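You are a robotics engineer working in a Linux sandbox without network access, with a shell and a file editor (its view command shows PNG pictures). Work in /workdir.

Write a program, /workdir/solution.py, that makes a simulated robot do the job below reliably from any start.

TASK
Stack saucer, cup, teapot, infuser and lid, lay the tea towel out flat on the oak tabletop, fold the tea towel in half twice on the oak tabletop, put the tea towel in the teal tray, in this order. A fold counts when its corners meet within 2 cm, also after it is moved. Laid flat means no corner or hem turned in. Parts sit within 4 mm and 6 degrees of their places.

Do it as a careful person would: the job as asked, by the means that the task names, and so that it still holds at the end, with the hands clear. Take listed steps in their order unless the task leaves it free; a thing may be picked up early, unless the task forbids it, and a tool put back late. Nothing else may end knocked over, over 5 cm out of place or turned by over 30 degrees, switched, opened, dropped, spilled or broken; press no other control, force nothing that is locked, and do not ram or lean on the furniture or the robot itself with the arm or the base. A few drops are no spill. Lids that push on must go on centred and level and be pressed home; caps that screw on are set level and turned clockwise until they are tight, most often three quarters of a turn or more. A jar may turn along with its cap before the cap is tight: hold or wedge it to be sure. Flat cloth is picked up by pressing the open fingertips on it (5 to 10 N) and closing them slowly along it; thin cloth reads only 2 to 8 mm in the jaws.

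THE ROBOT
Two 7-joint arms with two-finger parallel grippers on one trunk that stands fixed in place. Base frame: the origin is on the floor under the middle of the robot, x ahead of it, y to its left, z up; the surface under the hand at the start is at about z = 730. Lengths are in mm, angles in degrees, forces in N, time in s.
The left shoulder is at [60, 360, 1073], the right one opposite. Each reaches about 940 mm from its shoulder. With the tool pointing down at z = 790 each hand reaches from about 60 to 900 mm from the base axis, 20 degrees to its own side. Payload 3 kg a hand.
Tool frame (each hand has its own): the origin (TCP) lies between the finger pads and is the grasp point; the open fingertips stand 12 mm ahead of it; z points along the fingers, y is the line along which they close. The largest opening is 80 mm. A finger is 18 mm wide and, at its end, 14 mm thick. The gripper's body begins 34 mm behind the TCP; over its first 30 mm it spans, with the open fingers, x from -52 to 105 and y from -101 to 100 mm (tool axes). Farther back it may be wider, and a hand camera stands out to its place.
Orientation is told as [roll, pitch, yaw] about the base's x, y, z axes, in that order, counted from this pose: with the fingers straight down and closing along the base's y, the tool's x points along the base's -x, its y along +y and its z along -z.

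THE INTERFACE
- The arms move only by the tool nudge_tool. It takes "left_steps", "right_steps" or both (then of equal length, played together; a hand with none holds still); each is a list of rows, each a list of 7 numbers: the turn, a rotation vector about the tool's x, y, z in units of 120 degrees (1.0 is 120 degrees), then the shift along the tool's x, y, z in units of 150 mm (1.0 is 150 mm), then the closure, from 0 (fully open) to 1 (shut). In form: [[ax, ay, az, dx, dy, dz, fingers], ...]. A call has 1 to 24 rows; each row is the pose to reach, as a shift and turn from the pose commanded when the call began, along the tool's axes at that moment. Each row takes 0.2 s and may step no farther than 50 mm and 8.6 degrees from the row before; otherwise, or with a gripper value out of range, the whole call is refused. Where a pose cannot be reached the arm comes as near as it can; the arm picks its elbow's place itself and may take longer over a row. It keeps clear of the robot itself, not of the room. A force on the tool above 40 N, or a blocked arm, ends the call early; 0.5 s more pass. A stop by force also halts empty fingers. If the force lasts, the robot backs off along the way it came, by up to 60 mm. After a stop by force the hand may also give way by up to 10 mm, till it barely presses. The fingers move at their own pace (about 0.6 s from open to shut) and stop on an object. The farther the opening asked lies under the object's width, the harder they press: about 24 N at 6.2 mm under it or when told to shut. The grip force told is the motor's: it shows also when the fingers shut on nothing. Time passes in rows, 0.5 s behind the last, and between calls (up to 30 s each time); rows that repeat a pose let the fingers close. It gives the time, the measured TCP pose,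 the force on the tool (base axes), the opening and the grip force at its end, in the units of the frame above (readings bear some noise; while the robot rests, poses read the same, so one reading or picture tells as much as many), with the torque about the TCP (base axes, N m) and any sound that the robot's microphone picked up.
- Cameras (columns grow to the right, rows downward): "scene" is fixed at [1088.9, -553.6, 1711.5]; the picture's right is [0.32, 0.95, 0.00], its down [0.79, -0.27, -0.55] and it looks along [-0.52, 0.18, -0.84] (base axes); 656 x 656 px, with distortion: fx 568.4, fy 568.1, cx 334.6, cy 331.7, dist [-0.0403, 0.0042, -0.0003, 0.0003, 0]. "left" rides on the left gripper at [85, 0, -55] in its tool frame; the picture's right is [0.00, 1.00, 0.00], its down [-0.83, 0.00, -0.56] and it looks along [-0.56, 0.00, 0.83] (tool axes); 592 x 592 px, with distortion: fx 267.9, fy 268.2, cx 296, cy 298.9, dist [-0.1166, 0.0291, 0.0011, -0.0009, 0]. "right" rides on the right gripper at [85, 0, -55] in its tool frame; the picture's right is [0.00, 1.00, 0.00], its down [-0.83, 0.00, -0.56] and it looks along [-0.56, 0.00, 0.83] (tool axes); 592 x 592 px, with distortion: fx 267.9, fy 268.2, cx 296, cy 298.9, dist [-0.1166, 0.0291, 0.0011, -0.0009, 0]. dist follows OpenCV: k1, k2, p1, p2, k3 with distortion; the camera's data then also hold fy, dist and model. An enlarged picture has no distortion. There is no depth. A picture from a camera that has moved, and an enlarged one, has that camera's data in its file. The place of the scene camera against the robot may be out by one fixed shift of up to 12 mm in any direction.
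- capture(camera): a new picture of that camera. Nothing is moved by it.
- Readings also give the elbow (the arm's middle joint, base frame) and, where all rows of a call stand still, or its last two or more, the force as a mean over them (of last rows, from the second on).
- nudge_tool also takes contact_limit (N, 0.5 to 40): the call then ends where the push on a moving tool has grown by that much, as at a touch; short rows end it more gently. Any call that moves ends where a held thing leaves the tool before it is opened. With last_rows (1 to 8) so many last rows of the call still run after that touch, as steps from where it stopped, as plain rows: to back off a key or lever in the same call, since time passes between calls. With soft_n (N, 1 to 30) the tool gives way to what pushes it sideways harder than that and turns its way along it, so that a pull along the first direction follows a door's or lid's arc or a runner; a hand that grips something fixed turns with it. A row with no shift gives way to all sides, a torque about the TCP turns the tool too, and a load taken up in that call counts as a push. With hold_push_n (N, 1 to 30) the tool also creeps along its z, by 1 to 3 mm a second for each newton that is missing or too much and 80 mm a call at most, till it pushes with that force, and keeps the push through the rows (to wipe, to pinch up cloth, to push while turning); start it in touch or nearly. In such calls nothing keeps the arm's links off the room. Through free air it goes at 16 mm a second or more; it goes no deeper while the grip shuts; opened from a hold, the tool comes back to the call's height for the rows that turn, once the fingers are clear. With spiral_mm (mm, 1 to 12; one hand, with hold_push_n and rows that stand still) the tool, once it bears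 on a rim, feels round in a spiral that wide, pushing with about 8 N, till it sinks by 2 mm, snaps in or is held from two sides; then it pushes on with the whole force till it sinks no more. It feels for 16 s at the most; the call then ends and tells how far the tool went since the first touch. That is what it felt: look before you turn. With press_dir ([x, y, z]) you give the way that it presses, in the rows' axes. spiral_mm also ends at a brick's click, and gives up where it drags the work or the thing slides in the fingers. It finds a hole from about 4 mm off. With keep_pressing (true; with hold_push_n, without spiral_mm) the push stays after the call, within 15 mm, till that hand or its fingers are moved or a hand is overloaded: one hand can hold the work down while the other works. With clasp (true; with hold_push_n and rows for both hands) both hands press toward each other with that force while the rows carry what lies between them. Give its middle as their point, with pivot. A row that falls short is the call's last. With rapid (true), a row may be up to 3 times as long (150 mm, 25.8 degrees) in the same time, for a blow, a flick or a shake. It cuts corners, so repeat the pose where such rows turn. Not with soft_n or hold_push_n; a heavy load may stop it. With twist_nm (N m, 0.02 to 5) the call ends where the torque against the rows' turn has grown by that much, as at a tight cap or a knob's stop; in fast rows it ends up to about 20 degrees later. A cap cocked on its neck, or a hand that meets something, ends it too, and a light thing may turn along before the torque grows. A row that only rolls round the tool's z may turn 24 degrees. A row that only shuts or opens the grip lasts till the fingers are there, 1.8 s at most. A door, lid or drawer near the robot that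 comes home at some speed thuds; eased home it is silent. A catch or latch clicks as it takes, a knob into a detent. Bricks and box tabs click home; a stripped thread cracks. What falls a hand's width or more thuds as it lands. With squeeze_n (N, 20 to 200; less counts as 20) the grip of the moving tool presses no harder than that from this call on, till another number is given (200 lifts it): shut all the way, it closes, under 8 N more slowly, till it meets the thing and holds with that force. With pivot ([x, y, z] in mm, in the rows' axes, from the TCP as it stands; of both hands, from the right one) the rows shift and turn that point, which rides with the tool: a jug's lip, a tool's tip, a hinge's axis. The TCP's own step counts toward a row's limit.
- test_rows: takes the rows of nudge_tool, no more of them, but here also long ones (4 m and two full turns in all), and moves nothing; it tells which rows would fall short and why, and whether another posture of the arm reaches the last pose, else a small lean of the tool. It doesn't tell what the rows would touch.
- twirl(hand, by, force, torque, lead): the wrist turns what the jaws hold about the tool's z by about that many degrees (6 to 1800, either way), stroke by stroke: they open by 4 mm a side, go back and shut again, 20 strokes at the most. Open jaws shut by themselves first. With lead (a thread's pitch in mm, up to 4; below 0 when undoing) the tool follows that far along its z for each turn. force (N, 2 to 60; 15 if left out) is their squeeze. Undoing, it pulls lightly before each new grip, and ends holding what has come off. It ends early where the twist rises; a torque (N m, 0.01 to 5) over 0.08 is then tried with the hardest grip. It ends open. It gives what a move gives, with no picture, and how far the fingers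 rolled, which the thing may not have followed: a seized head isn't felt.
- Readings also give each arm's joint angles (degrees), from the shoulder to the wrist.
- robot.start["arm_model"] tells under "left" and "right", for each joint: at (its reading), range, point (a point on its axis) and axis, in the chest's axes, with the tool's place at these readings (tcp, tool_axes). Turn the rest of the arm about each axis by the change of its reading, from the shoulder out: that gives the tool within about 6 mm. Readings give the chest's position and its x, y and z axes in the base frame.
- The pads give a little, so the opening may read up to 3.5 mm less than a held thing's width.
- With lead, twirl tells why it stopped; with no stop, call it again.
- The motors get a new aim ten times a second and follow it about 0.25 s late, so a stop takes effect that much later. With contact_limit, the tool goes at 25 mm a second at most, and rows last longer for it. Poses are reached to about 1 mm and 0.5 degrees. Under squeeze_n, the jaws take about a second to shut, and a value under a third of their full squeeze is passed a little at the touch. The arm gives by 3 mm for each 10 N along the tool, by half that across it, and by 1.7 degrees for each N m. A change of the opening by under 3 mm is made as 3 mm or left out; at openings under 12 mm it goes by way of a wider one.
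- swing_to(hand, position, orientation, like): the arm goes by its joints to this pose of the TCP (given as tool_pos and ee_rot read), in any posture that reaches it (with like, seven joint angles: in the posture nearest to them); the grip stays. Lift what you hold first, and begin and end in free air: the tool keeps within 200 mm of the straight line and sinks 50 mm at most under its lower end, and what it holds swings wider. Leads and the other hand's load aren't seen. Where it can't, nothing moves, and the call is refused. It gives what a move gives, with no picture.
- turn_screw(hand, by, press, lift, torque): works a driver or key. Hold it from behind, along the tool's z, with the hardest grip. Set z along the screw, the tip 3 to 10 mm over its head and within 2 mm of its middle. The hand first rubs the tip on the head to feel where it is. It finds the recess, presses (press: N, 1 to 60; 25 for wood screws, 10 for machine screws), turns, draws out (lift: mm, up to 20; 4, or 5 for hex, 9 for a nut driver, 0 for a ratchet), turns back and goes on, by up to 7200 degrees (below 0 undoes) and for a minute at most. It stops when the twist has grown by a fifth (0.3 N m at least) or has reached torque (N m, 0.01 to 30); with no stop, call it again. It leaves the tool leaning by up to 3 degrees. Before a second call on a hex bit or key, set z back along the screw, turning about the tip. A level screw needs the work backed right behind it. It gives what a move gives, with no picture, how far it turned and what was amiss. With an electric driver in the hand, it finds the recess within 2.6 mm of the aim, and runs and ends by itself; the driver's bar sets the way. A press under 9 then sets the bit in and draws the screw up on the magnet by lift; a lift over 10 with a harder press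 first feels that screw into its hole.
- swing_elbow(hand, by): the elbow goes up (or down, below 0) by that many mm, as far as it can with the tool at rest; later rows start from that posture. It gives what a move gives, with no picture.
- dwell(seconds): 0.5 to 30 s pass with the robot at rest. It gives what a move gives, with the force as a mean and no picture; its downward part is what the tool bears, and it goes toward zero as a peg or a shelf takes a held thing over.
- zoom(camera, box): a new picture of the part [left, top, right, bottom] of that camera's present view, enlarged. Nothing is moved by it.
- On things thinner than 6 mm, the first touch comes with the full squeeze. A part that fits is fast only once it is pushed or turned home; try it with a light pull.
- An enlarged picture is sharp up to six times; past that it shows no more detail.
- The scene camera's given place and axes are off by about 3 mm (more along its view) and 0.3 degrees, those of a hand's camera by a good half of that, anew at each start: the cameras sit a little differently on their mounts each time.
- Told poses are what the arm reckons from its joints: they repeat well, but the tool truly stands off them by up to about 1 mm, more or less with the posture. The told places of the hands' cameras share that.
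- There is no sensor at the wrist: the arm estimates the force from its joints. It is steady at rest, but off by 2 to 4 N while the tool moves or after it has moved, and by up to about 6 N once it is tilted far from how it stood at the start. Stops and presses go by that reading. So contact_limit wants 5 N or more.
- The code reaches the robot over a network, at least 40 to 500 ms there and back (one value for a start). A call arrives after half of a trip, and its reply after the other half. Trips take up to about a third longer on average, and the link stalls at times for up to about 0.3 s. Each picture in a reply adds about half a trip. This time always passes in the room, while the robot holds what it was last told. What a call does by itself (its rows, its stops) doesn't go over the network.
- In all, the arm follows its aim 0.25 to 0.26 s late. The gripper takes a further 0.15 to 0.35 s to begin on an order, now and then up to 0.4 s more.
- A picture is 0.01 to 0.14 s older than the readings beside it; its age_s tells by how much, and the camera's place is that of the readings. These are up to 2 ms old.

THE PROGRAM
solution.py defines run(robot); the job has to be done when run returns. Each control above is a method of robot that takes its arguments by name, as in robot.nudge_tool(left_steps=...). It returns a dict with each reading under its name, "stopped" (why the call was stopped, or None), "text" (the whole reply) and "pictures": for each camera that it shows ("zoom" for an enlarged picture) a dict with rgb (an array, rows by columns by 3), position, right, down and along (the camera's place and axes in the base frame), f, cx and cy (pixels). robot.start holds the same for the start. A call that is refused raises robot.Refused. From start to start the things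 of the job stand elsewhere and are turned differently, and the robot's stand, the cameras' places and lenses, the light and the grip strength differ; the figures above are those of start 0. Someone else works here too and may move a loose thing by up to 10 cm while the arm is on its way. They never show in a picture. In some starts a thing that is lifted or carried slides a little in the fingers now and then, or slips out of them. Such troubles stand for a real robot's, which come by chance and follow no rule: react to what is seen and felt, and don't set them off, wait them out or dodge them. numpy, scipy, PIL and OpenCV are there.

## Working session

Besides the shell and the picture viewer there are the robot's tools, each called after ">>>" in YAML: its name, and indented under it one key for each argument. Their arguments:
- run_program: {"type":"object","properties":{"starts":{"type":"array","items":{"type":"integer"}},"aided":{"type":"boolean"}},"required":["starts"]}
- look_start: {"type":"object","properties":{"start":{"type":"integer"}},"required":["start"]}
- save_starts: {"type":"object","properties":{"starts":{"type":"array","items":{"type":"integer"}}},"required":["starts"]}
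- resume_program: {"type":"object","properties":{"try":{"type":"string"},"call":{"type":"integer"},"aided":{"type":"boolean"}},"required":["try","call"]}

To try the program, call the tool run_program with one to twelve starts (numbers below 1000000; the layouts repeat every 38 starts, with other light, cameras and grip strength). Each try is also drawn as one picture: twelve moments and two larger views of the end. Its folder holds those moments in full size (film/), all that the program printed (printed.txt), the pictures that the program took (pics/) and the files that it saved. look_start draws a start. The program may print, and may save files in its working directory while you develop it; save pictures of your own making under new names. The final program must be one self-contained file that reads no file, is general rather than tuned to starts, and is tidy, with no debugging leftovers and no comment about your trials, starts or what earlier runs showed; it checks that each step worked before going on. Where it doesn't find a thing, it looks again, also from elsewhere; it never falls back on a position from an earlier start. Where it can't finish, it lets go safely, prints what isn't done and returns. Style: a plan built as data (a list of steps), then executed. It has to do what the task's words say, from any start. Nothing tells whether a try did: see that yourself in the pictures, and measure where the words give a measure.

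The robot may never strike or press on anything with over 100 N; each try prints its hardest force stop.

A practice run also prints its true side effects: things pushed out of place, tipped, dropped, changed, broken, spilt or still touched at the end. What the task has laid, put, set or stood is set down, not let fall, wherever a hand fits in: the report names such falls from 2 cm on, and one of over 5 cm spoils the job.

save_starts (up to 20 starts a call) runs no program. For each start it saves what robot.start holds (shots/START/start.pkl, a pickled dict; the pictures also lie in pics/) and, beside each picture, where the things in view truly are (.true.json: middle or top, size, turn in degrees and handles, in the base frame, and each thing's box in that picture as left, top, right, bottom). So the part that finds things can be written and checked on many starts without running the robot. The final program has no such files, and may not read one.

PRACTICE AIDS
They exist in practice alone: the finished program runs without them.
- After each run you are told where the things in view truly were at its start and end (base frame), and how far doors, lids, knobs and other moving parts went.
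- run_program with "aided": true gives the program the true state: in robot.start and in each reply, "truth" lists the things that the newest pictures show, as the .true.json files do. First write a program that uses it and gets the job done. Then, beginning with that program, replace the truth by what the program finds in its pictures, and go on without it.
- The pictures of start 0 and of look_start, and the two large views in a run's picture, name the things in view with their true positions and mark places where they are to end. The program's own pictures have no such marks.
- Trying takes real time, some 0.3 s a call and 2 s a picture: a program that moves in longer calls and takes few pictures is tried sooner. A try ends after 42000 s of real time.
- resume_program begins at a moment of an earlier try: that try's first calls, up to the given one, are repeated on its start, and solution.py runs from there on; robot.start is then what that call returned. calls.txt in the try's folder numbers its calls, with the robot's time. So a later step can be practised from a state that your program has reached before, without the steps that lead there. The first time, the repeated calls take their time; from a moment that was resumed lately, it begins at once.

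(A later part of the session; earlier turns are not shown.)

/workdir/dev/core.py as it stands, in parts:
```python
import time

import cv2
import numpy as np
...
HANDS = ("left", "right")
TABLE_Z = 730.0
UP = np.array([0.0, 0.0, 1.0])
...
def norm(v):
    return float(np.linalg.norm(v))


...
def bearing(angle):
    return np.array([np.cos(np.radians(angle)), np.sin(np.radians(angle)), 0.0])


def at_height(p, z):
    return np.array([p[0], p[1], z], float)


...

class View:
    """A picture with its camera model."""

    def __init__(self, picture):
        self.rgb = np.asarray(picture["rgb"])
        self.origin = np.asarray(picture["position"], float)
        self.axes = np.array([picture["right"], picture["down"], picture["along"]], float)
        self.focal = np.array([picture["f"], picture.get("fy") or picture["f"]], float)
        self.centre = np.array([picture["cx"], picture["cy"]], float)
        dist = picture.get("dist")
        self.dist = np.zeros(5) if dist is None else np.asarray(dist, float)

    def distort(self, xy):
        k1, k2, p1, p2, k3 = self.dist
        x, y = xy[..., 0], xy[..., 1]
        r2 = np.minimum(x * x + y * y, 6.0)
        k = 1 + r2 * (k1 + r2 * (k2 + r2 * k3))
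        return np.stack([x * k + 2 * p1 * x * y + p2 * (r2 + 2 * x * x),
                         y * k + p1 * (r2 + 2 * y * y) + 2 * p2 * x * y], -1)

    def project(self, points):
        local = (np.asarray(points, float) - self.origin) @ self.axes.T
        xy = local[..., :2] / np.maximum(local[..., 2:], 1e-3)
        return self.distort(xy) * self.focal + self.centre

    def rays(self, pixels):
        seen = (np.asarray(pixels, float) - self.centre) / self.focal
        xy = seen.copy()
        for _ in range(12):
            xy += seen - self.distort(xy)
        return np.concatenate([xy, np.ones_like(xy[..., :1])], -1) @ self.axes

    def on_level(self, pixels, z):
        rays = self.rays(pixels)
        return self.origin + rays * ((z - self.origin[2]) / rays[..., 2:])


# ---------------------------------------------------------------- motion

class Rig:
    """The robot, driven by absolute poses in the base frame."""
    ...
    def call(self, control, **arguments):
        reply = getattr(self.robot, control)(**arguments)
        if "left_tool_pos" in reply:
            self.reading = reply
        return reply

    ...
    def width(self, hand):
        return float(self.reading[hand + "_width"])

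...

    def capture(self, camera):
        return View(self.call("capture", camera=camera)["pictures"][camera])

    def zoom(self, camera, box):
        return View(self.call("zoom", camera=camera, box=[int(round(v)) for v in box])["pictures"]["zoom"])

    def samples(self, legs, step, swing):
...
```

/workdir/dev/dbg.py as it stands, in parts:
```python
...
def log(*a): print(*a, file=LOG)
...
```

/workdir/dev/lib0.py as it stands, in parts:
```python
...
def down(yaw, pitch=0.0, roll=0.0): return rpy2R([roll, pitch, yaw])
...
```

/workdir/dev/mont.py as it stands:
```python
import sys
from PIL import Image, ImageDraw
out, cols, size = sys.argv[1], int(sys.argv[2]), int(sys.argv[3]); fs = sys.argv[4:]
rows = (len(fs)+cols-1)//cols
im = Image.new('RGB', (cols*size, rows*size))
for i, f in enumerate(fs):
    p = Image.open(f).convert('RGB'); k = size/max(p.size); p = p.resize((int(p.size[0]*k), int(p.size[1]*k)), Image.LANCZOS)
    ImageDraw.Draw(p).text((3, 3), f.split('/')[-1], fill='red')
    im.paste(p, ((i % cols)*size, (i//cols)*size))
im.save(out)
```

```bash
cd /workdir; for r in 033 034 035; do ls -d runs/$r*; grep -E '>|STOP|short' runs/$r*/log.txt | cut -c1-210; done
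```

```text
runs/033_start19
runs/033_start3
runs/033_start6
runs/033_start19/log.txt:   > teacup [572.7, 156.0] yaw 93.0 tilt 5 z [743.0, 803.0];
runs/033_start19/log.txt:   > teacup [437.0, 104.3] yaw 3.0 tilt 5 z [790.0, 850.0];
runs/033_start19/log.txt:#12 nudge_tool L[7] [394.1, 161.8, 786.7] [0.4, 0.2, -86.9] F[-0.1, 0.2, -0.3] w5.2/26 t=16.3 real=5 STOP stopped in row 6 (left hand): the force on the tool changed by as much as was a
runs/033_start19/log.txt:   > teacup [435.0, 164.3] yaw 3.0 tilt 4 z [735.0, 795.0]; saucer [437.0, 164.0] yaw -87.0 tilt 0 z [734.0, 749.0];
runs/033_start19/log.txt:   > teacup [428.0, 163.3] yaw 3.0 tilt 6 z [734.0, 797.0]; saucer [437.0, 164.0] yaw -87.0 tilt 0 z [734.0, 749.0];
runs/033_start19/log.txt:#20 nudge_tool L[3] [655.6, 252.1, 811.3] [-0.5, -0.1, -87.0] F[-1.3, 0.0, 0.7] w62.0/0 t=23.9 real=4 STOP stopped in row 3 (left hand): the force on the tool changed by as much as was 
runs/033_start19/log.txt:   > teapot [655.0, 254.0] yaw -86.0 tilt 0 z [752.0, 825.0];
runs/033_start19/log.txt:   > teapot [487.0, 168.0] yaw 3.0 tilt 0 z [838.0, 912.0];
runs/033_start19/log.txt:#28 nudge_tool L[7] [429.0, 165.1, 865.5] [-0.1, 0.0, 2.9] F[-0.2, -0.5, -1.4] w52.4/26 t=34.3 real=7 STOP stopped in row 6 (left hand): the force on the tool changed by as much as was 
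runs/033_start19/log.txt:   > teapot [427.0, 165.0] yaw 3.0 tilt 3 z [781.0, 861.0]; teacup [426.0, 164.0] yaw 4.0 tilt 3 z [740.0, 795.0];
runs/033_start19/log.txt:   > teapot [435.0, 164.0] yaw 4.0 tilt 6 z [773.0, 865.0]; teacup [428.0, 164.0] yaw 4.0 tilt 6 z [733.0, 797.0];
runs/033_start19/log.txt:   > infuser [499.0, 291.0] yaw -86.0 tilt 0 z [754.0, 803.0];
runs/033_start19/log.txt:   > infuser [433.0, 104.0] yaw -87.0 tilt 0 z [905.0, 954.0];
runs/033_start19/log.txt:#43 nudge_tool L[7] [434.1, 164.5, 870.6] [0.1, 0.0, -90.0] F[0.4, -0.3, 1.8] w51.6/25 t=52.8 real=10 STOP stopped in row 5 (left hand): the force on the tool changed by as much as was 
runs/033_start19/log.txt:   > infuser [429.0, 163.0] yaw -83.0 tilt 16 z [821.0, 886.0]; teapot [427.0, 164.0] yaw 4.0 tilt 3 z [780.0, 862.0];
runs/033_start19/log.txt:   > infuser [439.0, 164.0] yaw -79.0 tilt 6 z [811.0, 867.0]; teapot [435.0, 164.0] yaw 5.0 tilt 6 z [773.0, 865.0];
runs/033_start19/log.txt:   > lid [413.0, 285.0] yaw -87.0 tilt 0 z [753.0, 783.0];
runs/033_start19/log.txt:   > lid [438.0, 104.0] yaw -87.0 tilt 0 z [914.0, 944.0];
runs/033_start19/log.txt:#58 nudge_tool L[7] [439.1, 163.6, 888.1] [0.1, -0.1, -90.1] F[-0.8, 0.3, 0.4] w15.2/26 t=69.1 real=9 STOP stopped in row 6 (left hand): the force on the tool changed by as much as was 
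runs/033_start19/log.txt:   > lid [439.0, 164.0] yaw -86.0 tilt 1 z [858.0, 889.0]; infuser [437.0, 164.0] yaw -81.0 tilt 6 z [812.0, 867.0];
runs/033_start19/log.txt:   > lid [440.0, 164.0] yaw -86.0 tilt 6 z [854.0, 889.0]; infuser [437.0, 164.0] yaw -81.0 tilt 6 z [812.0, 867.0];
runs/033_start19/log.txt:   > saucer [437.0, 164.0] yaw -86.0 tilt 0 z [734.0, 749.0]; teacup [428.1, 163.8] yaw 5.0 tilt 6 z [733.0, 797.0]; teapot [435.0, 164.0] yaw 5.0 tilt 6 z [773.0, 865.0]; infuser [437.
runs/033_start3/log.txt:   > teacup [570.0, 162.0] yaw 90.0 tilt 5 z [743.0, 804.0];
runs/033_start3/log.txt:   > teacup [436.0, 120.2] yaw -1.0 tilt 5 z [789.0, 850.0];
runs/033_start3/log.txt:#12 nudge_tool L[7] [392.4, 177.8, 787.1] [-0.1, 0.0, -87.0] F[-0.6, 1.7, 0.4] w5.4/23 t=17.8 real=6 STOP stopped in row 5 (left hand): the force on the tool changed by as much as was as
runs/033_start3/log.txt:   > teacup [433.0, 179.2] yaw -1.0 tilt 5 z [735.0, 795.0]; saucer [435.0, 180.0] yaw -90.0 tilt 0 z [734.0, 749.0];
runs/033_start3/log.txt:   > teacup [432.0, 180.2] yaw -1.0 tilt 4 z [735.0, 795.0]; saucer [435.0, 180.0] yaw -90.0 tilt 0 z [734.0, 749.0];
runs/033_start3/log.txt:   > teapot [657.0, 256.0] yaw -87.0 tilt 1 z [750.0, 826.0];
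runs/033_start3/log.txt:   > teapot [493.0, 183.0] yaw 2.0 tilt 8 z [818.0, 914.0];
runs/033_start3/log.txt:#27 nudge_tool L[7] [499.8, 184.4, 854.4] [-0.2, 0.3, 3.0] F[0.3, 1.8, -1.7] w9.0/23 t=36.4 real=5 STOP stopped in row 3 (left hand): the force on the tool changed by as much as was aske
runs/033_start3/log.txt:   > teapot [434.0, 180.0] yaw 3.0 tilt 8 z [778.0, 872.0]; teacup [430.0, 179.2] yaw -1.0 tilt 4 z [736.0, 795.0];
runs/033_start3/log.txt:   > teapot [437.0, 181.0] yaw 4.0 tilt 4 z [781.0, 866.0]; teacup [431.0, 179.0] yaw 0.0 tilt 5 z [734.0, 795.0];
runs/033_start3/log.txt:   > infuser [505.0, 303.0] yaw -90.0 tilt 0 z [754.0, 803.0];
runs/033_start3/log.txt:   > infuser [435.0, 121.0] yaw -90.0 tilt 0 z [904.0, 953.0];
runs/033_start3/log.txt:#42 nudge_tool L[7] [436.5, 180.5, 870.9] [0.5, 0.1, -89.9] F[-1.2, 1.1, 1.2] w52.2/23 t=57.0 real=7 STOP stopped in row 5 (left hand): the force on the tool changed by as much as was as
runs/033_start3/log.txt:   > infuser [437.0, 181.0] yaw -90.0 tilt 0 z [821.0, 870.0]; teapot [437.0, 181.0] yaw 4.0 tilt 4 z [781.0, 866.0];
runs/033_start3/log.txt:   > infuser [437.0, 181.0] yaw -90.0 tilt 4 z [817.0, 871.0]; teapot [437.0, 181.0] yaw 4.0 tilt 4 z [781.0, 866.0];
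runs/033_start3/log.txt:   > lid [418.0, 303.0] yaw -90.0 tilt 0 z [754.0, 783.0];
runs/033_start3/log.txt:#54 nudge_tool L[14] [418.3, 294.8, 915.4] [-0.1, 0.3, -90.4] F[-0.9, 1.1, 0.7] w0.0/18 t=70.0 real=6 STOP stopped in row 7 (left hand): the held thing left the tool; the commanded pose 
runs/033_start3/log.txt:   > lid [484.0, 304.0] yaw -89.0 tilt 180 z [734.0, 763.0];
runs/033_start3/log.txt:   > lid [484.0, 304.0] yaw -89.0 tilt 180 z [734.0, 763.0]; infuser [437.0, 181.0] yaw -90.0 tilt 4 z [817.0, 871.0];
runs/033_start3/log.txt:   > lid [484.0, 304.0] yaw -89.0 tilt 180 z [734.0, 763.0]; infuser [438.0, 161.0] yaw -89.0 tilt 4 z [928.0, 981.0];
runs/033_start3/log.txt:   > saucer [435.0, 180.0] yaw -90.0 tilt 0 z [734.0, 749.0]; teacup [431.0, 179.0] yaw 0.0 tilt 5 z [735.0, 795.0]; teapot [438.0, 181.0] yaw 3.0 tilt 4 z [781.0, 866.0]; infuser [438.0
runs/033_start6/log.txt:   > teacup [569.2, 158.0] yaw 91.0 tilt 5 z [743.0, 804.0];
runs/033_start6/log.txt:   > teacup [434.0, 111.8] yaw 1.0 tilt 5 z [788.0, 850.0];
runs/033_start6/log.txt:#12 nudge_tool L[7] [391.0, 169.7, 786.6] [0.4, 0.1, -86.7] F[0.9, 1.3, 0.2] w5.0/43 t=16.6 real=6 STOP stopped in row 5 (left hand): the force on the tool changed by as much as was aske
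runs/033_start6/log.txt:   > teacup [432.0, 171.8] yaw 1.0 tilt 5 z [735.0, 795.0]; saucer [434.0, 172.0] yaw -89.0 tilt 0 z [734.0, 749.0];
runs/033_start6/log.txt:   > teacup [432.0, 171.8] yaw 1.0 tilt 4 z [736.0, 793.0]; saucer [434.0, 172.0] yaw -89.0 tilt 0 z [734.0, 749.0];
runs/033_start6/log.txt:#20 nudge_tool L[3] [681.7, 252.6, 810.1] [-0.3, 0.1, -87.2] F[0.4, 1.5, 1.3] w11.9/0 t=25.1 real=4 STOP stopped in row 3 (left hand): the force on the tool changed by as much as was ask
runs/033_start6/log.txt:   > teapot [656.0, 252.0] yaw -86.0 tilt 1 z [751.0, 826.0];
runs/033_start6/log.txt:   > teapot [492.0, 179.0] yaw 4.0 tilt 0 z [839.0, 912.0];
runs/033_start6/log.txt:#28 nudge_tool L[7] [432.0, 199.3, 861.3] [-0.2, 0.0, 3.0] F[0.0, 0.7, -0.6] w4.3/44 t=35.4 real=8 STOP stopped in row 7 (left hand): the force on the tool changed by as much as was aske
runs/033_start6/log.txt:   > teapot [433.0, 175.0] yaw 4.0 tilt 0 z [780.0, 854.0]; teacup [433.0, 173.3] yaw 3.0 tilt 0 z [739.0, 789.0];
runs/033_start6/log.txt:   > teapot [432.0, 175.0] yaw 4.0 tilt 0 z [781.0, 853.0]; teacup [433.0, 173.3] yaw 3.0 tilt 0 z [739.0, 789.0];
runs/033_start6/log.txt:   > infuser [500.0, 297.0] yaw -89.0 tilt 0 z [754.0, 803.0];
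runs/033_start6/log.txt:   > infuser [431.0, 115.0] yaw -89.0 tilt 0 z [905.0, 954.0];
runs/033_start6/log.txt:#43 nudge_tool L[7] [431.8, 174.7, 865.2] [-0.2, -0.1, -90.1] F[0.8, 0.1, 1.7] w51.8/44 t=55.7 real=9 STOP stopped in row 7 (left hand): the force on the tool changed by as much as was a
runs/033_start6/log.txt:   > infuser [432.0, 174.0] yaw -89.0 tilt 0 z [815.0, 864.0]; teapot [433.0, 175.0] yaw 4.0 tilt 0 z [781.0, 853.0];
runs/033_start6/log.txt:   > infuser [432.0, 174.0] yaw -89.0 tilt 0 z [813.0, 862.0]; teapot [432.0, 175.0] yaw 4.0 tilt 0 z [781.0, 853.0];
runs/033_start6/log.txt:   > lid [414.0, 295.0] yaw -89.0 tilt 0 z [754.0, 783.0];
runs/033_start6/log.txt:   > lid [431.0, 113.0] yaw -89.0 tilt 0 z [915.0, 944.0];
runs/033_start6/log.txt:#58 nudge_tool L[7] [431.7, 174.0, 884.4] [0.0, 0.1, -90.1] F[-0.6, 1.8, 1.9] w14.6/44 t=73.3 real=9 STOP stopped in row 7 (left hand): the force on the tool changed by as much as was as
runs/033_start6/log.txt:   > lid [432.0, 173.0] yaw -89.0 tilt 0 z [855.0, 884.0]; infuser [432.0, 174.0] yaw -89.0 tilt 0 z [813.0, 862.0];
runs/033_start6/log.txt:   > lid [432.0, 173.0] yaw -89.0 tilt 0 z [855.0, 884.0]; infuser [432.0, 174.0] yaw -89.0 tilt 0 z [813.0, 862.0];
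runs/033_start6/log.txt:   > saucer [434.0, 172.0] yaw -89.0 tilt 0 z [734.0, 749.0]; teacup [433.0, 173.3] yaw 3.0 tilt 0 z [739.0, 789.0]; teapot [432.0, 175.0] yaw 4.0 tilt 0 z [781.0, 853.0]; infuser [432.0ls: cannot access 'runs/034*': No such file or directory
grep: runs/034*/log.txt: No such file or directory
ls: cannot access 'runs/035*': No such file or directory
grep: runs/035*/log.txt: No such file or directory
```

```bash
cd /workdir
sed -n '/^#4[89]/,/^#55/p' runs/033_start3/log.txt | cut -c1-330; python dev/mont.py view/a.png 6 290 $(ls runs/033_start6/shots/*.png | grep -v -E '00xx' | head -18)
```

```text
#48 zoom left real=2 
#49 nudge_tool L[4] [418.3, 302.4, 788.5] [-0.1, 0.3, -89.9] F[-1.0, 1.5, 1.7] w40.0/0 t=63.6 real=3 
#50 nudge_tool L[4] [417.6, 303.1, 763.5] [-0.1, 0.3, -89.8] F[-0.8, 1.9, 1.8] w40.0/0 t=65.3 real=4 
#51 nudge_tool L[1] [417.6, 303.1, 763.6] [-0.1, 0.3, -90.3] F[-0.72, 2.01, 1.59] w15.1/23 t=66.6 real=4 
#52 nudge_tool L[2] [417.6, 303.0, 783.6] [-0.1, 0.3, -90.4] F[-1.6, 0.0, -0.6] w15.1/23 t=67.7 real=4 
#53 capture left real=2 
   > lid [418.0, 303.0] yaw -90.0 tilt 0 z [754.0, 783.0];
#54 nudge_tool L[14] [418.3, 294.8, 915.4] [-0.1, 0.3, -90.4] F[-0.9, 1.1, 0.7] w0.0/18 t=70.0 real=6 STOP stopped in row 7 (left hand): the held thing left the tool; the commanded pose is now the measured one heard: thud
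#55 capture left real=2 
```

View /workdir/view/a.png

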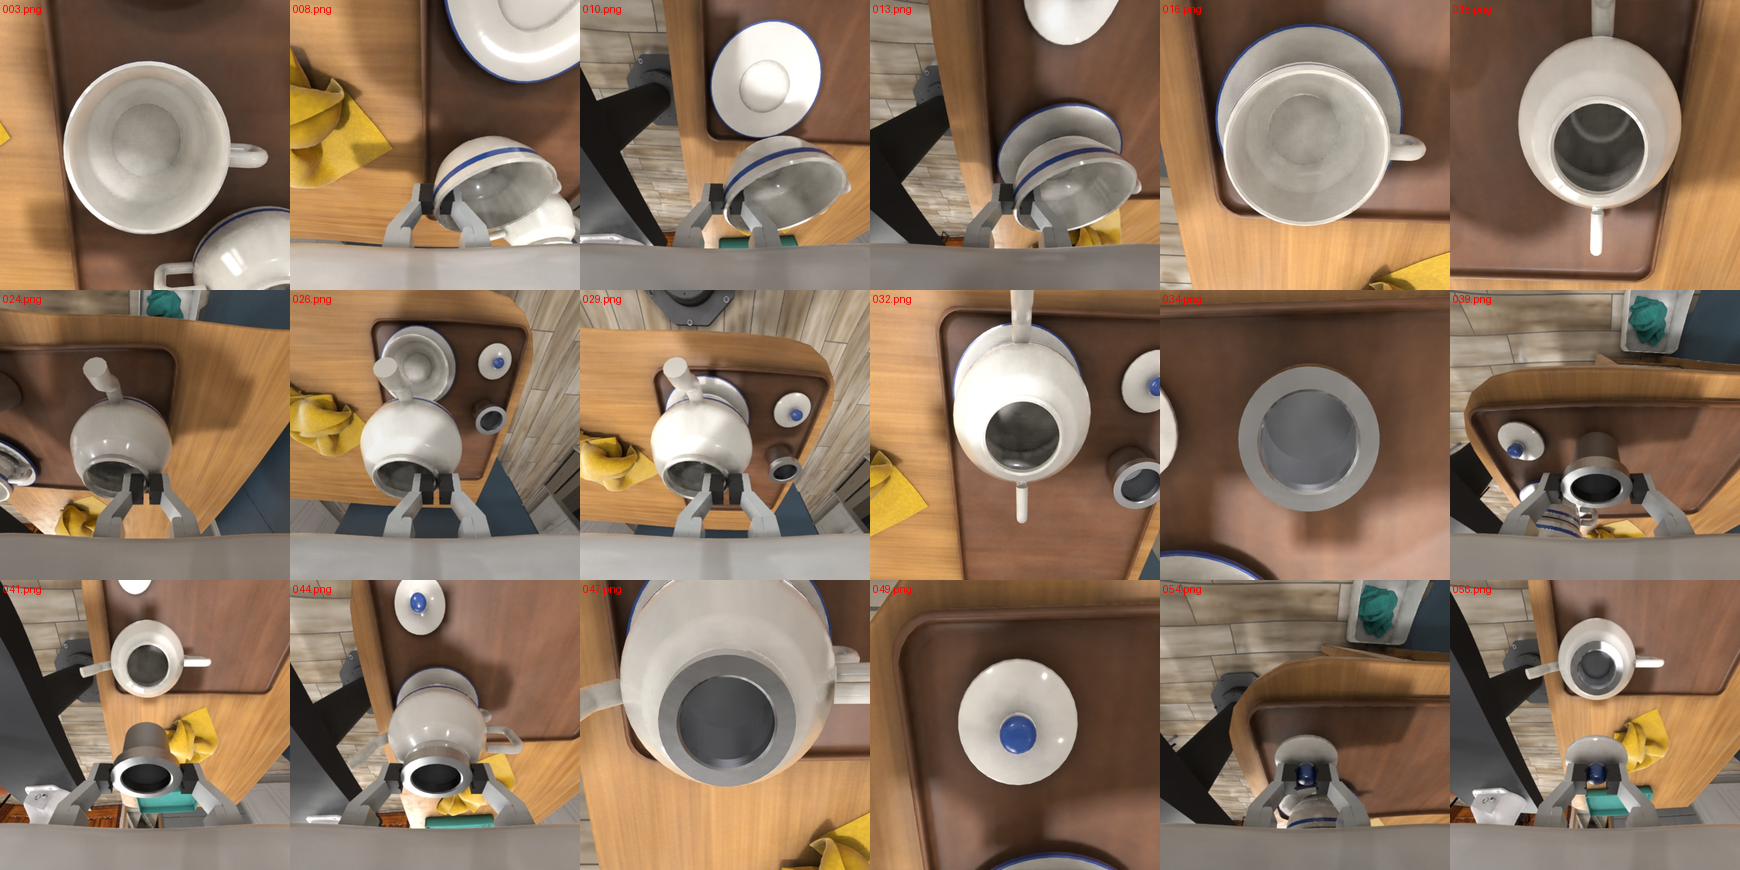

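```bash
cd /workdir; python - <<'EOF'
s=open('dev/core.py').read()
a=s.index('class View:'); b=s.index('# ---------------------------------------------------------------- motion')
s=s[:a]+'''class View:
    """A picture with its camera model. A hand's camera is given the opening of its fingers."""

    def __init__(self, picture, gap=None):
        self.rgb = np.asarray(picture["rgb"])
        self.origin = np.asarray(picture["position"], float)
        self.axes = np.array([picture["right"], picture["down"], picture["along"]], float)
        self.focal = np.array([picture["f"], picture.get("fy") or picture["f"]], float)
        self.centre = np.array([picture["cx"], picture["cy"]], float)
        dist = picture.get("dist")
        self.dist = np.zeros(5) if dist is None else np.asarray(dist, float)
        self.gap = gap

    @cached_property
    def tones(self):
        """Redness, yellowness and brightness, all logarithmic so that shade changes only the last."""
        r, g, b = np.moveaxis(np.log(cv2.GaussianBlur(self.rgb.astype(np.float32), (0, 0), 0.7) + 4.0), -1, 0)
        return np.stack([r - g, g - b, (r + g + b) / 3], -1)

    def distort(self, xy):
        k1, k2, p1, p2, k3 = self.dist
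        x, y = xy[..., 0], xy[..., 1]
        r2 = np.minimum(x * x + y * y, 6.0)
        k = 1 + r2 * (k1 + r2 * (k2 + r2 * k3))
        return np.stack([x * k + 2 * p1 * x * y + p2 * (r2 + 2 * x * x),
                         y * k + p1 * (r2 + 2 * y * y) + 2 * p2 * x * y], -1)

    def slopes(self, points):
        local = (np.asarray(points, float) - self.origin) @ self.axes.T
        return local[..., :2] / np.maximum(local[..., 2:], 1e-3)

    def project(self, points):
        return self.distort(self.slopes(points)) * self.focal + self.centre

    def sample(self, image, points):
        """The image's values at these points, and which of them lie in the picture clear of the hand."""
        xy = self.slopes(points)
        pixels = self.distort(xy) * self.focal + self.centre
        seen = np.all((pixels >= 1) & (pixels <= np.array(self.rgb.shape[1::-1]) - 2), -1)
        if self.gap is not None:
            across, down = np.abs(xy[..., 0]), xy[..., 1]
            beside = across * (100.0 - 45.0 * np.clip(down - 0.3, 0, 1)) - self.gap / 2
            seen &= (down < 0.2) | ((down < 0.72) & ((beside < -3.0) | (beside > 22.0 + 45.0 * (down - 0.2))))
        flat = np.clip(pixels, -9, 9999).reshape(-1, 2).astype(np.float32)
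        padded = np.resize(flat, (len(flat) // 1024 + 1, 1024, 2))
        values = cv2.remap(image, padded, None, cv2.INTER_LINEAR, borderMode=cv2.BORDER_REPLICATE)
        return values.reshape(-1, *image.shape[2:])[:len(flat)].reshape(seen.shape + image.shape[2:]), seen


'''+s[b:]
s=s.replace('import time\n','import time\nfrom functools import cached_property\n')
s=s.replace('''    def capture(self, camera):
        return View(self.call("capture", camera=camera)["pictures"][camera])

    def zoom(self, camera, box):
        return View(self.call("zoom", camera=camera, box=[int(round(v)) for v in box])["pictures"]["zoom"])
''','''    def view(self, camera, picture):
        return View(picture, self.width(camera) if camera in HANDS else None)

    def capture(self, camera):
        return self.view(camera, self.call("capture", camera=camera)["pictures"][camera])

    def zoom(self, camera, box):
        box = [int(round(v)) for v in box]
        return self.view(camera, self.call("zoom", camera=camera, box=box)["pictures"]["zoom"])
''')
s=s.replace('''def at_height(p, z):''','''def ramp(x, low, high):
    return np.clip((x - low) / (high - low), 0.0, 1.0)


def at_height(p, z):''')
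open('dev/core.py','w').write(s)
EOF
cat > dev/sight.py <<'EOF'


# ---------------------------------------------------------------- table and tray

TABLE_HALF = (276.0, 410.0)
TRAY_HALF = (125.0, 91.0)
TRAY_RIM = 35.0
TRAY_FLOOR = 4.0


class Frame:
    """A level frame on the tabletop: u along its heading, v to the left of that, h up."""

    def __init__(self, centre, angle):
        self.centre, self.angle = at_height(centre, TABLE_Z), float(angle)
        self.u, self.v = bearing(angle), bearing(angle + 90)

    def at(self, u, v, h=0.0):
        u, v, h = (np.asarray(x, float)[..., None] for x in (u, v, h))
        return self.centre + u * self.u + v * self.v + h * UP

    def local(self, points):
        return (np.asarray(points, float) - self.centre) @ np.array([self.u, self.v, UP]).T

    def grid(self, half_u, half_v, step, h=0.0):
        u, v = (np.arange(-round(half / step), round(half / step) + 1) * step for half in (half_u, half_v))
        return self.at(*np.meshgrid(u, v, indexing="ij"), h)


def tealness(view):
    return ramp(-view.tones[..., 0], 0.2, 0.4) * ramp(view.tones[..., 1], -0.3, -0.15)


def woodness(view):
    return ramp(view.tones[..., 0] + view.tones[..., 1], 0.3, 0.52) * ramp(view.tones[..., 2], 3.6, 4.0)


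def pooled(views, images, points):
    """The mean of the images at these points over the views that show them, and how many do."""
    samples = [view.sample(image, points) for view, image in zip(views, images)]
    count = sum(seen.astype(float) for _, seen in samples)
    return sum(values * seen for values, seen in samples) / np.maximum(count, 1), count


def outline_contrast(views, images, frame, half, band, sides, h=0.0):
    """How much more the images hold just inside these sides of a rectangle than just outside."""
    along, depth = np.linspace(-0.85, 0.85, 40)[:, None], np.linspace(0.1, 1.0, 4)[None] * band
    contrasts = []
    for axis, sign in sides:
        offsets = np.array([half[axis] - depth, half[axis] + depth]) * sign
        places = (offsets, along * half[1]) if axis == 0 else (along * half[0], offsets)
        values, count = pooled(views, images, frame.at(*np.broadcast_arrays(*places), h))
        contrasts.append(np.mean((values[0] - values[1]) * (count.min(0) > 0)))
    return np.array(contrasts)


def fit_rectangle(score, frame, reach):
    """Climbs from a frame to the nearby one with the best score."""
    def moved(x):
        return Frame(frame.at(x[0], x[1]), frame.angle + x[2] / 4)
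    simplex = np.vstack([np.zeros(3), np.eye(3) * reach])
    best = optimize.minimize(lambda x: -score(moved(x)), np.zeros(3), method="Nelder-Mead",
                             options=dict(initial_simplex=simplex, xatol=0.2, fatol=1e-3))
    return moved(best.x)


def best_rectangle(views, images, around, angles, half, band, span, h=0.0):
    """Searches near a point for the rectangle that the images fill and that they end at."""
    step = band / 3
    u, v = (np.abs(np.arange(-round((x + band) / step), round((x + band) / step) + 1)) * step - x for x in half)
    outside = np.maximum(u[:, None], v[None])
    kernel = (np.where(outside > 0, -1.0, np.where(outside > -band, 1.0, 0.05))).astype(np.float32)
    found = []
    for angle in angles:
        points = Frame(around, angle).grid(half[0] + span, half[1] + span, step, h)
        values, count = pooled(views, images, points)
        scores = cv2.filter2D(((values - 0.5) * (count > 0)).astype(np.float32), -1, kernel,
                              borderType=cv2.BORDER_CONSTANT)
        peak = np.unravel_index(np.argmax(scores), scores.shape)
        found.append((scores[peak], Frame(points[peak], angle)))
    return max(found, key=lambda pair: pair[0])[1]


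def find_table(views):
    """The tabletop's frame, with u pointing away from the robot; None if its edges don't show."""
    images = [np.maximum(woodness(view), tealness(view)).astype(np.float32) for view in views]
    frame = best_rectangle(views, images, (600.0, 0.0), np.arange(-75.0, 76.0, 3.0), TABLE_HALF, 30.0, 550.0)
    sides = [(0, -1), (1, -1), (1, 1)]
    for band in (25.0, 10.0):
        frame = fit_rectangle(lambda f: outline_contrast(views, images, f, TABLE_HALF, band, sides) @ [2, 1, 1],
                              frame, band / 2)
    near, right, left = outline_contrast(views, images, frame, TABLE_HALF, 25.0, sides)
    return frame if near > 0.3 and max(right, left) > 0.3 else None


def find_tray(views, table):
    """The frame of the teal tray's rim, with u along its length and away from the robot."""
    images = [tealness(view).astype(np.float32) for view in views]
    points = table.grid(*TABLE_HALF, 8.0, TRAY_RIM / 2)
    teal = ndimage.uniform_filter(pooled(views, images, points)[0], 19, mode="constant")
    if teal.max() < 0.5:
        return None
    middle = points[teal > 0.9 * teal.max()].mean(0)
    frame = best_rectangle(views, images, middle, table.angle + np.arange(-90.0, 90.0, 5.0), TRAY_HALF, 18.0, 80.0,
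                           TRAY_RIM)
    sides = [(0, -1), (0, 1), (1, -1), (1, 1)]
    for band in (12.0, 4.0):
        frame = fit_rectangle(lambda f: outline_contrast(views, images, f, TRAY_HALF, band, sides, TRAY_RIM).sum(),
                              frame, band / 2)
    return frame if np.sort(outline_contrast(views, images, frame, TRAY_HALF, 12.0, sides, TRAY_RIM))[1] > 0.3 else None
EOF
cat > dev/ld.py <<'EOF'
import sys, pickle, glob, json, os
_src=''.join(open('/workdir/dev/%s.py'%m).read() for m in ('core','sight','tea','cloth') if os.path.exists('/workdir/dev/%s.py'%m))
exec(compile(_src,'lib','exec'))
def load(f):
    d=pickle.load(open(f,'rb')); pic=dict(d['pic'], rgb=cv2.imread(f[:-3]+'png')[...,::-1].copy())
    return View(pic, d['reading'].get(d['camera']+'_width')), d
def shot(run, n): return load(glob.glob('/workdir/runs/%s*/shots/%03d.pkl'%(run,n))[0])
def sample(view, P):
    v,seen=view.sample(view.rgb,P); return (v*np.where(seen,1,0.4)[...,None]).astype(np.uint8)
def start(n):
    s=pickle.load(open('/workdir/shots/%d/start.pkl'%n,'rb')); T={}
    for c in ('scene','left','right'):
        d=json.load(open('/workdir/shots/%d/pics/000_%s.true.json'%(n,c)))
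        for t in (d if isinstance(d,list) else d['things']): T[t['name']]=t
    return s,T
def save(im,name='a'): cv2.imwrite('/workdir/view/%s.png'%name,np.ascontiguousarray(im)[...,::-1])
def tile(ims,cols):
    ims=list(ims); ims+=[np.zeros_like(ims[0])]*(-len(ims)%cols)
    return np.vstack([np.hstack(ims[i:i+cols]) for i in range(0,len(ims),cols)])
def r1(v): return np.round(np.asarray(v, float), 1).tolist()
EOF
cat > dev/p8.py <<'EOF'
from ld import *
for n in range(40):
    s,T=start(n); t=T['oak tabletop']; t0=time.time()
    views=[View(s['pictures'][c], None if c=='scene' else 80) for c in ('scene','left','right')]
    f=find_table(views); F=Frame(t['top'],t['yaw']+90)
    if f is None: print(n,'none'); continue
    y=find_tray(views,f); b=T['basket']
    print(n, np.round(F.local(f.centre)[:2]), round(f.angle-F.angle,1), y and (np.round(F.local(y.centre)[:2]-F.local(b['top'])[:2]), round(y.angle-b['yaw']-90,1)), end=' | ' if n%3<2 else '\n')
print(time.time()-t0)
EOF
cd dev; python p8.py | sed 's/array//g'
```

```text
0 [-10.   9.] 0.1 (([-1.,  7.]), -0.8) | 1 [-7. -7.] -0.0 (([-7.,  3.]), -0.2) | 2 [-8.  6.] -0.5 (([ 7., -2.]), -0.0)
3 [-1.  3.] -0.7 (([-2.,  2.]), -0.5) | 4 [-11.  -9.] 0.0 (([-3.,  3.]), 0.3) | 5 [-13.   7.] -0.5 (([-3.,  1.]), -0.4)
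6 [-7.  7.] -0.2 (([4., 3.]), -2.2) | 7 [-12.  10.] 0.0 (([-5.,  0.]), 0.1) | 8 [-5. 10.] -0.4 None
9 [-9. 10.] 0.2 (([ 9., -3.]), 0.6) | 10 [-13.  11.] 0.3 (([-2.,  2.]), 0.0) | 11 [-8.  9.] -0.1 (([ 2., -0.]), -0.5)
12 [-15.   8.] 0.2 (([-7., -8.]), 0.8) | 13 [-9. -8.] 0.2 (([0., 4.]), 0.6) | 14 [-11.   5.] 0.8 (([-3., -3.]), -0.3)
15 [-18.   7.] 0.1 (([-3.,  5.]), -0.3) | 16 [-8.  7.] 0.1 (([ 4., -5.]), 0.3) | 17 [-10.   8.] 0.1 (([-2.,  3.]), 0.1)
18 [-11.  11.] -0.7 (([-8.,  2.]), 0.5) | 19 [-7. -7.] 0.0 (([5., 2.]), -0.4) | 20 [-9. -0.] 0.1 (([-4., -2.]), -0.4)
21 [-2. 10.] -0.2 (([25.,  5.]), -0.1) | 22 [-11. -11.] 0.3 (([-1.,  1.]), -0.3) | 23 [-12.  -4.] -0.2 (([-5., -0.]), 0.3)
24 [ -5. -23.] -0.1 (([-2., -0.]), -0.2) | 25 [-0. -9.] -0.5 (([9., 0.]), -0.2) | 26 [-9. -1.] -0.1 (([ 6., 11.]), -0.3)
27 [-11.   5.] -0.4 (([ 2., -3.]), -0.2) | 28 [-13.  11.] -0.1 (([ 3., -6.]), 0.7) | 29 [-8. 13.] 0.2 (([-1.,  2.]), 0.3)
30 [-19.   2.] 0.6 (([ -7., -10.]), 3.3) | 31 [-9. 12.] -0.0 (([5., 9.]), -0.9) | 32 [-10. -12.] -0.2 (([-2., -0.]), -0.5)
33 [-12.   7.] 0.4 (([ 5., -3.]), 0.5) | 34 [-9.  4.] 0.2 (([ 0., -3.]), 0.3) | 35 [-10.   7.] 0.0 (([5., 1.]), 0.1)
36 [-9.  9.] -0.0 (([-3.,  2.]), -0.1) | 37 [ 6. -4.] 0.5 (([-6.,  1.]), 0.0) | 38 [-8.  8.] -0.2 (([ 5., -0.]), -0.4)
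39 [-10.   0.] -0.0 (([ 3., 10.]), -0.6) | 1.866377830505371
```

```bash
cd /workdir; sed -i 's/TABLE_HALF = (276.0, 410.0)/TABLE_HALF = (286.0, 420.0)/' dev/sight.py; cat > dev/p9.py <<'EOF'
from ld import *
A=np.radians(np.arange(0,360,3.)); D=np.stack([np.cos(A),np.sin(A),0*A],-1)
def prof(v,c,rs):
    x,_=v.sample(v.tones,c+D[None]*rs[:,None,None]); return np.gradient(x,rs,axis=0)
for name,key,z,r0,lo,hi,files in [('cup','wide teacup',784,45,38,49,[0]),('pot','little teapot',806,23.5,20,30,[5]),('inf','tea infuser',783,26.5,15,29,[9]),('lid','teapot lid',743,27,23,30,[14]),('saucer','blue-rimmed saucer',749,59,55,63,[2])]:
  for st in (3,6,19):
    fs=sorted(glob.glob('/workdir/runs/033_start%d/shots/*.pkl'%st))
    for i in files:
        v,d=load(fs[i]); t=d['truth'][key]; c=at_height(t['centre'],z)
        if name=='cup': c-=14*bearing(t['yaw'])
        f=lambda x,w: -np.mean(np.tanh(np.linalg.norm(prof(v,c+[x[0],x[1],0],np.array([r0+x[2]-w,r0+x[2]+w]))[0],axis=-1)*2*w))
        x=np.zeros(3)
        for w in (3,1,0.3): x=optimize.minimize(f,x,args=(w,),method='Nelder-Mead',options=dict(initial_simplex=x+np.vstack([np.zeros(3),np.eye(3)*w]))).x
        rs=np.arange(lo,hi,0.1); g=prof(v,c+[x[0],x[1],0],rs); e=np.median(np.linalg.norm(g,axis=-1),1); m=np.median(g,1)
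        pk=[i for i in range(2,len(e)-2) if e[i]==e[max(0,i-4):i+5].max() and e[i]>0.03]
        print(name,st,r1(x[:2]),*['| r=%.1f e=%.2f %s'%(rs[i],e[i],np.round(m[i],2)) for i in pk])
EOF
cd dev; python p9.py
```

```text
cup 3 [1.8, -1.2] | r=41.9 e=0.13 [-0.   -0.02  0.12] | r=43.7 e=0.11 [0. 0. 0.] | r=45.2 e=1.85 [ 0.25  0.15 -1.83] | r=47.9 e=0.03 [0.   0.   0.01]
cup 6 [0.9, 0.6] | r=41.8 e=0.11 [-0.02 -0.03  0.09] | r=43.6 e=0.15 [ 0.    0.   -0.01] | r=45.1 e=1.91 [ 0.33  0.22 -1.88] | r=47.7 e=0.04 [-0.    0.    0.01] | r=48.2 e=0.04 [0.   0.   0.01]
cup 19 [-0.1, -3.6] | r=38.8 e=0.03 [-0.   -0.    0.03] | r=39.5 e=0.04 [-0.    0.    0.03] | r=40.6 e=0.04 [0.   0.   0.03] | r=42.2 e=0.12 [ 0.01 -0.02  0.04] | r=44.0 e=0.22 [ 0.    0.   -0.03] | r=45.5 e=2.00 [ 0.27  0.15 -1.97] | r=47.8 e=0.06 [0.   0.   0.02]
pot 3 [-1.0, -2.2] | r=20.8 e=0.05 [ 0.   -0.   -0.01] | r=22.5 e=0.85 [ 0.   -0.01  0.85] | r=24.2 e=0.16 [-0.   -0.01  0.09] | r=26.1 e=0.10 [ 0.    0.   -0.05]
pot 6 [1.9, -1.1] | r=20.2 e=0.04 [-0.  0. -0.] | r=20.7 e=0.04 [-0. -0. -0.] | r=22.5 e=0.83 [-0.01 -0.01  0.83] | r=24.0 e=0.17 [-0.   -0.01  0.06] | r=25.7 e=0.09 [ 0.    0.01 -0.01]
pot 19 [-2.1, -0.4] | r=22.6 e=0.62 [0.01 0.   0.62] | r=24.1 e=0.19 [ 0.   -0.02  0.05] | r=26.1 e=0.10 [ 0.    0.01 -0.04]
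inf 3 [0.9, -2.0] | r=17.7 e=0.31 [0.01 0.02 0.31] | r=19.2 e=0.27 [0.01 0.01 0.26] | r=26.5 e=0.43 [ 0.14  0.1  -0.4 ]
inf 6 [0.7, 0.4] | r=15.3 e=0.05 [ 0.   -0.   -0.03] | r=17.9 e=0.19 [0.   0.01 0.13] | r=19.6 e=0.22 [0.   0.   0.19] | r=26.7 e=0.37 [ 0.14  0.1  -0.31]
inf 19 [-0.1, -3.1] | r=15.5 e=0.06 [-0.    0.   -0.03] | r=17.8 e=0.30 [0.03 0.03 0.27] | r=19.6 e=0.29 [0.   0.01 0.26] | r=26.9 e=0.40 [ 0.15  0.11 -0.34]
lid 3 [5.7, 3.4]
lid 6 [-6.9, 4.5]
lid 19 [-2.9, 3.4]
saucer 3 [-1.0, -2.1] | r=59.3 e=0.67 [-0.12 -0.28 -0.6 ] | r=61.1 e=0.58 [ 0.26  0.34 -0.29]
saucer 6 [1.3, -1.7] | r=59.4 e=0.71 [-0.1  -0.28 -0.63] | r=61.1 e=0.58 [ 0.26  0.37 -0.26]
saucer 19 [-1.8, -1.9] | r=59.8 e=0.76 [-0.17 -0.32 -0.66] | r=61.4 e=0.59 [ 0.29  0.3  -0.28]
```

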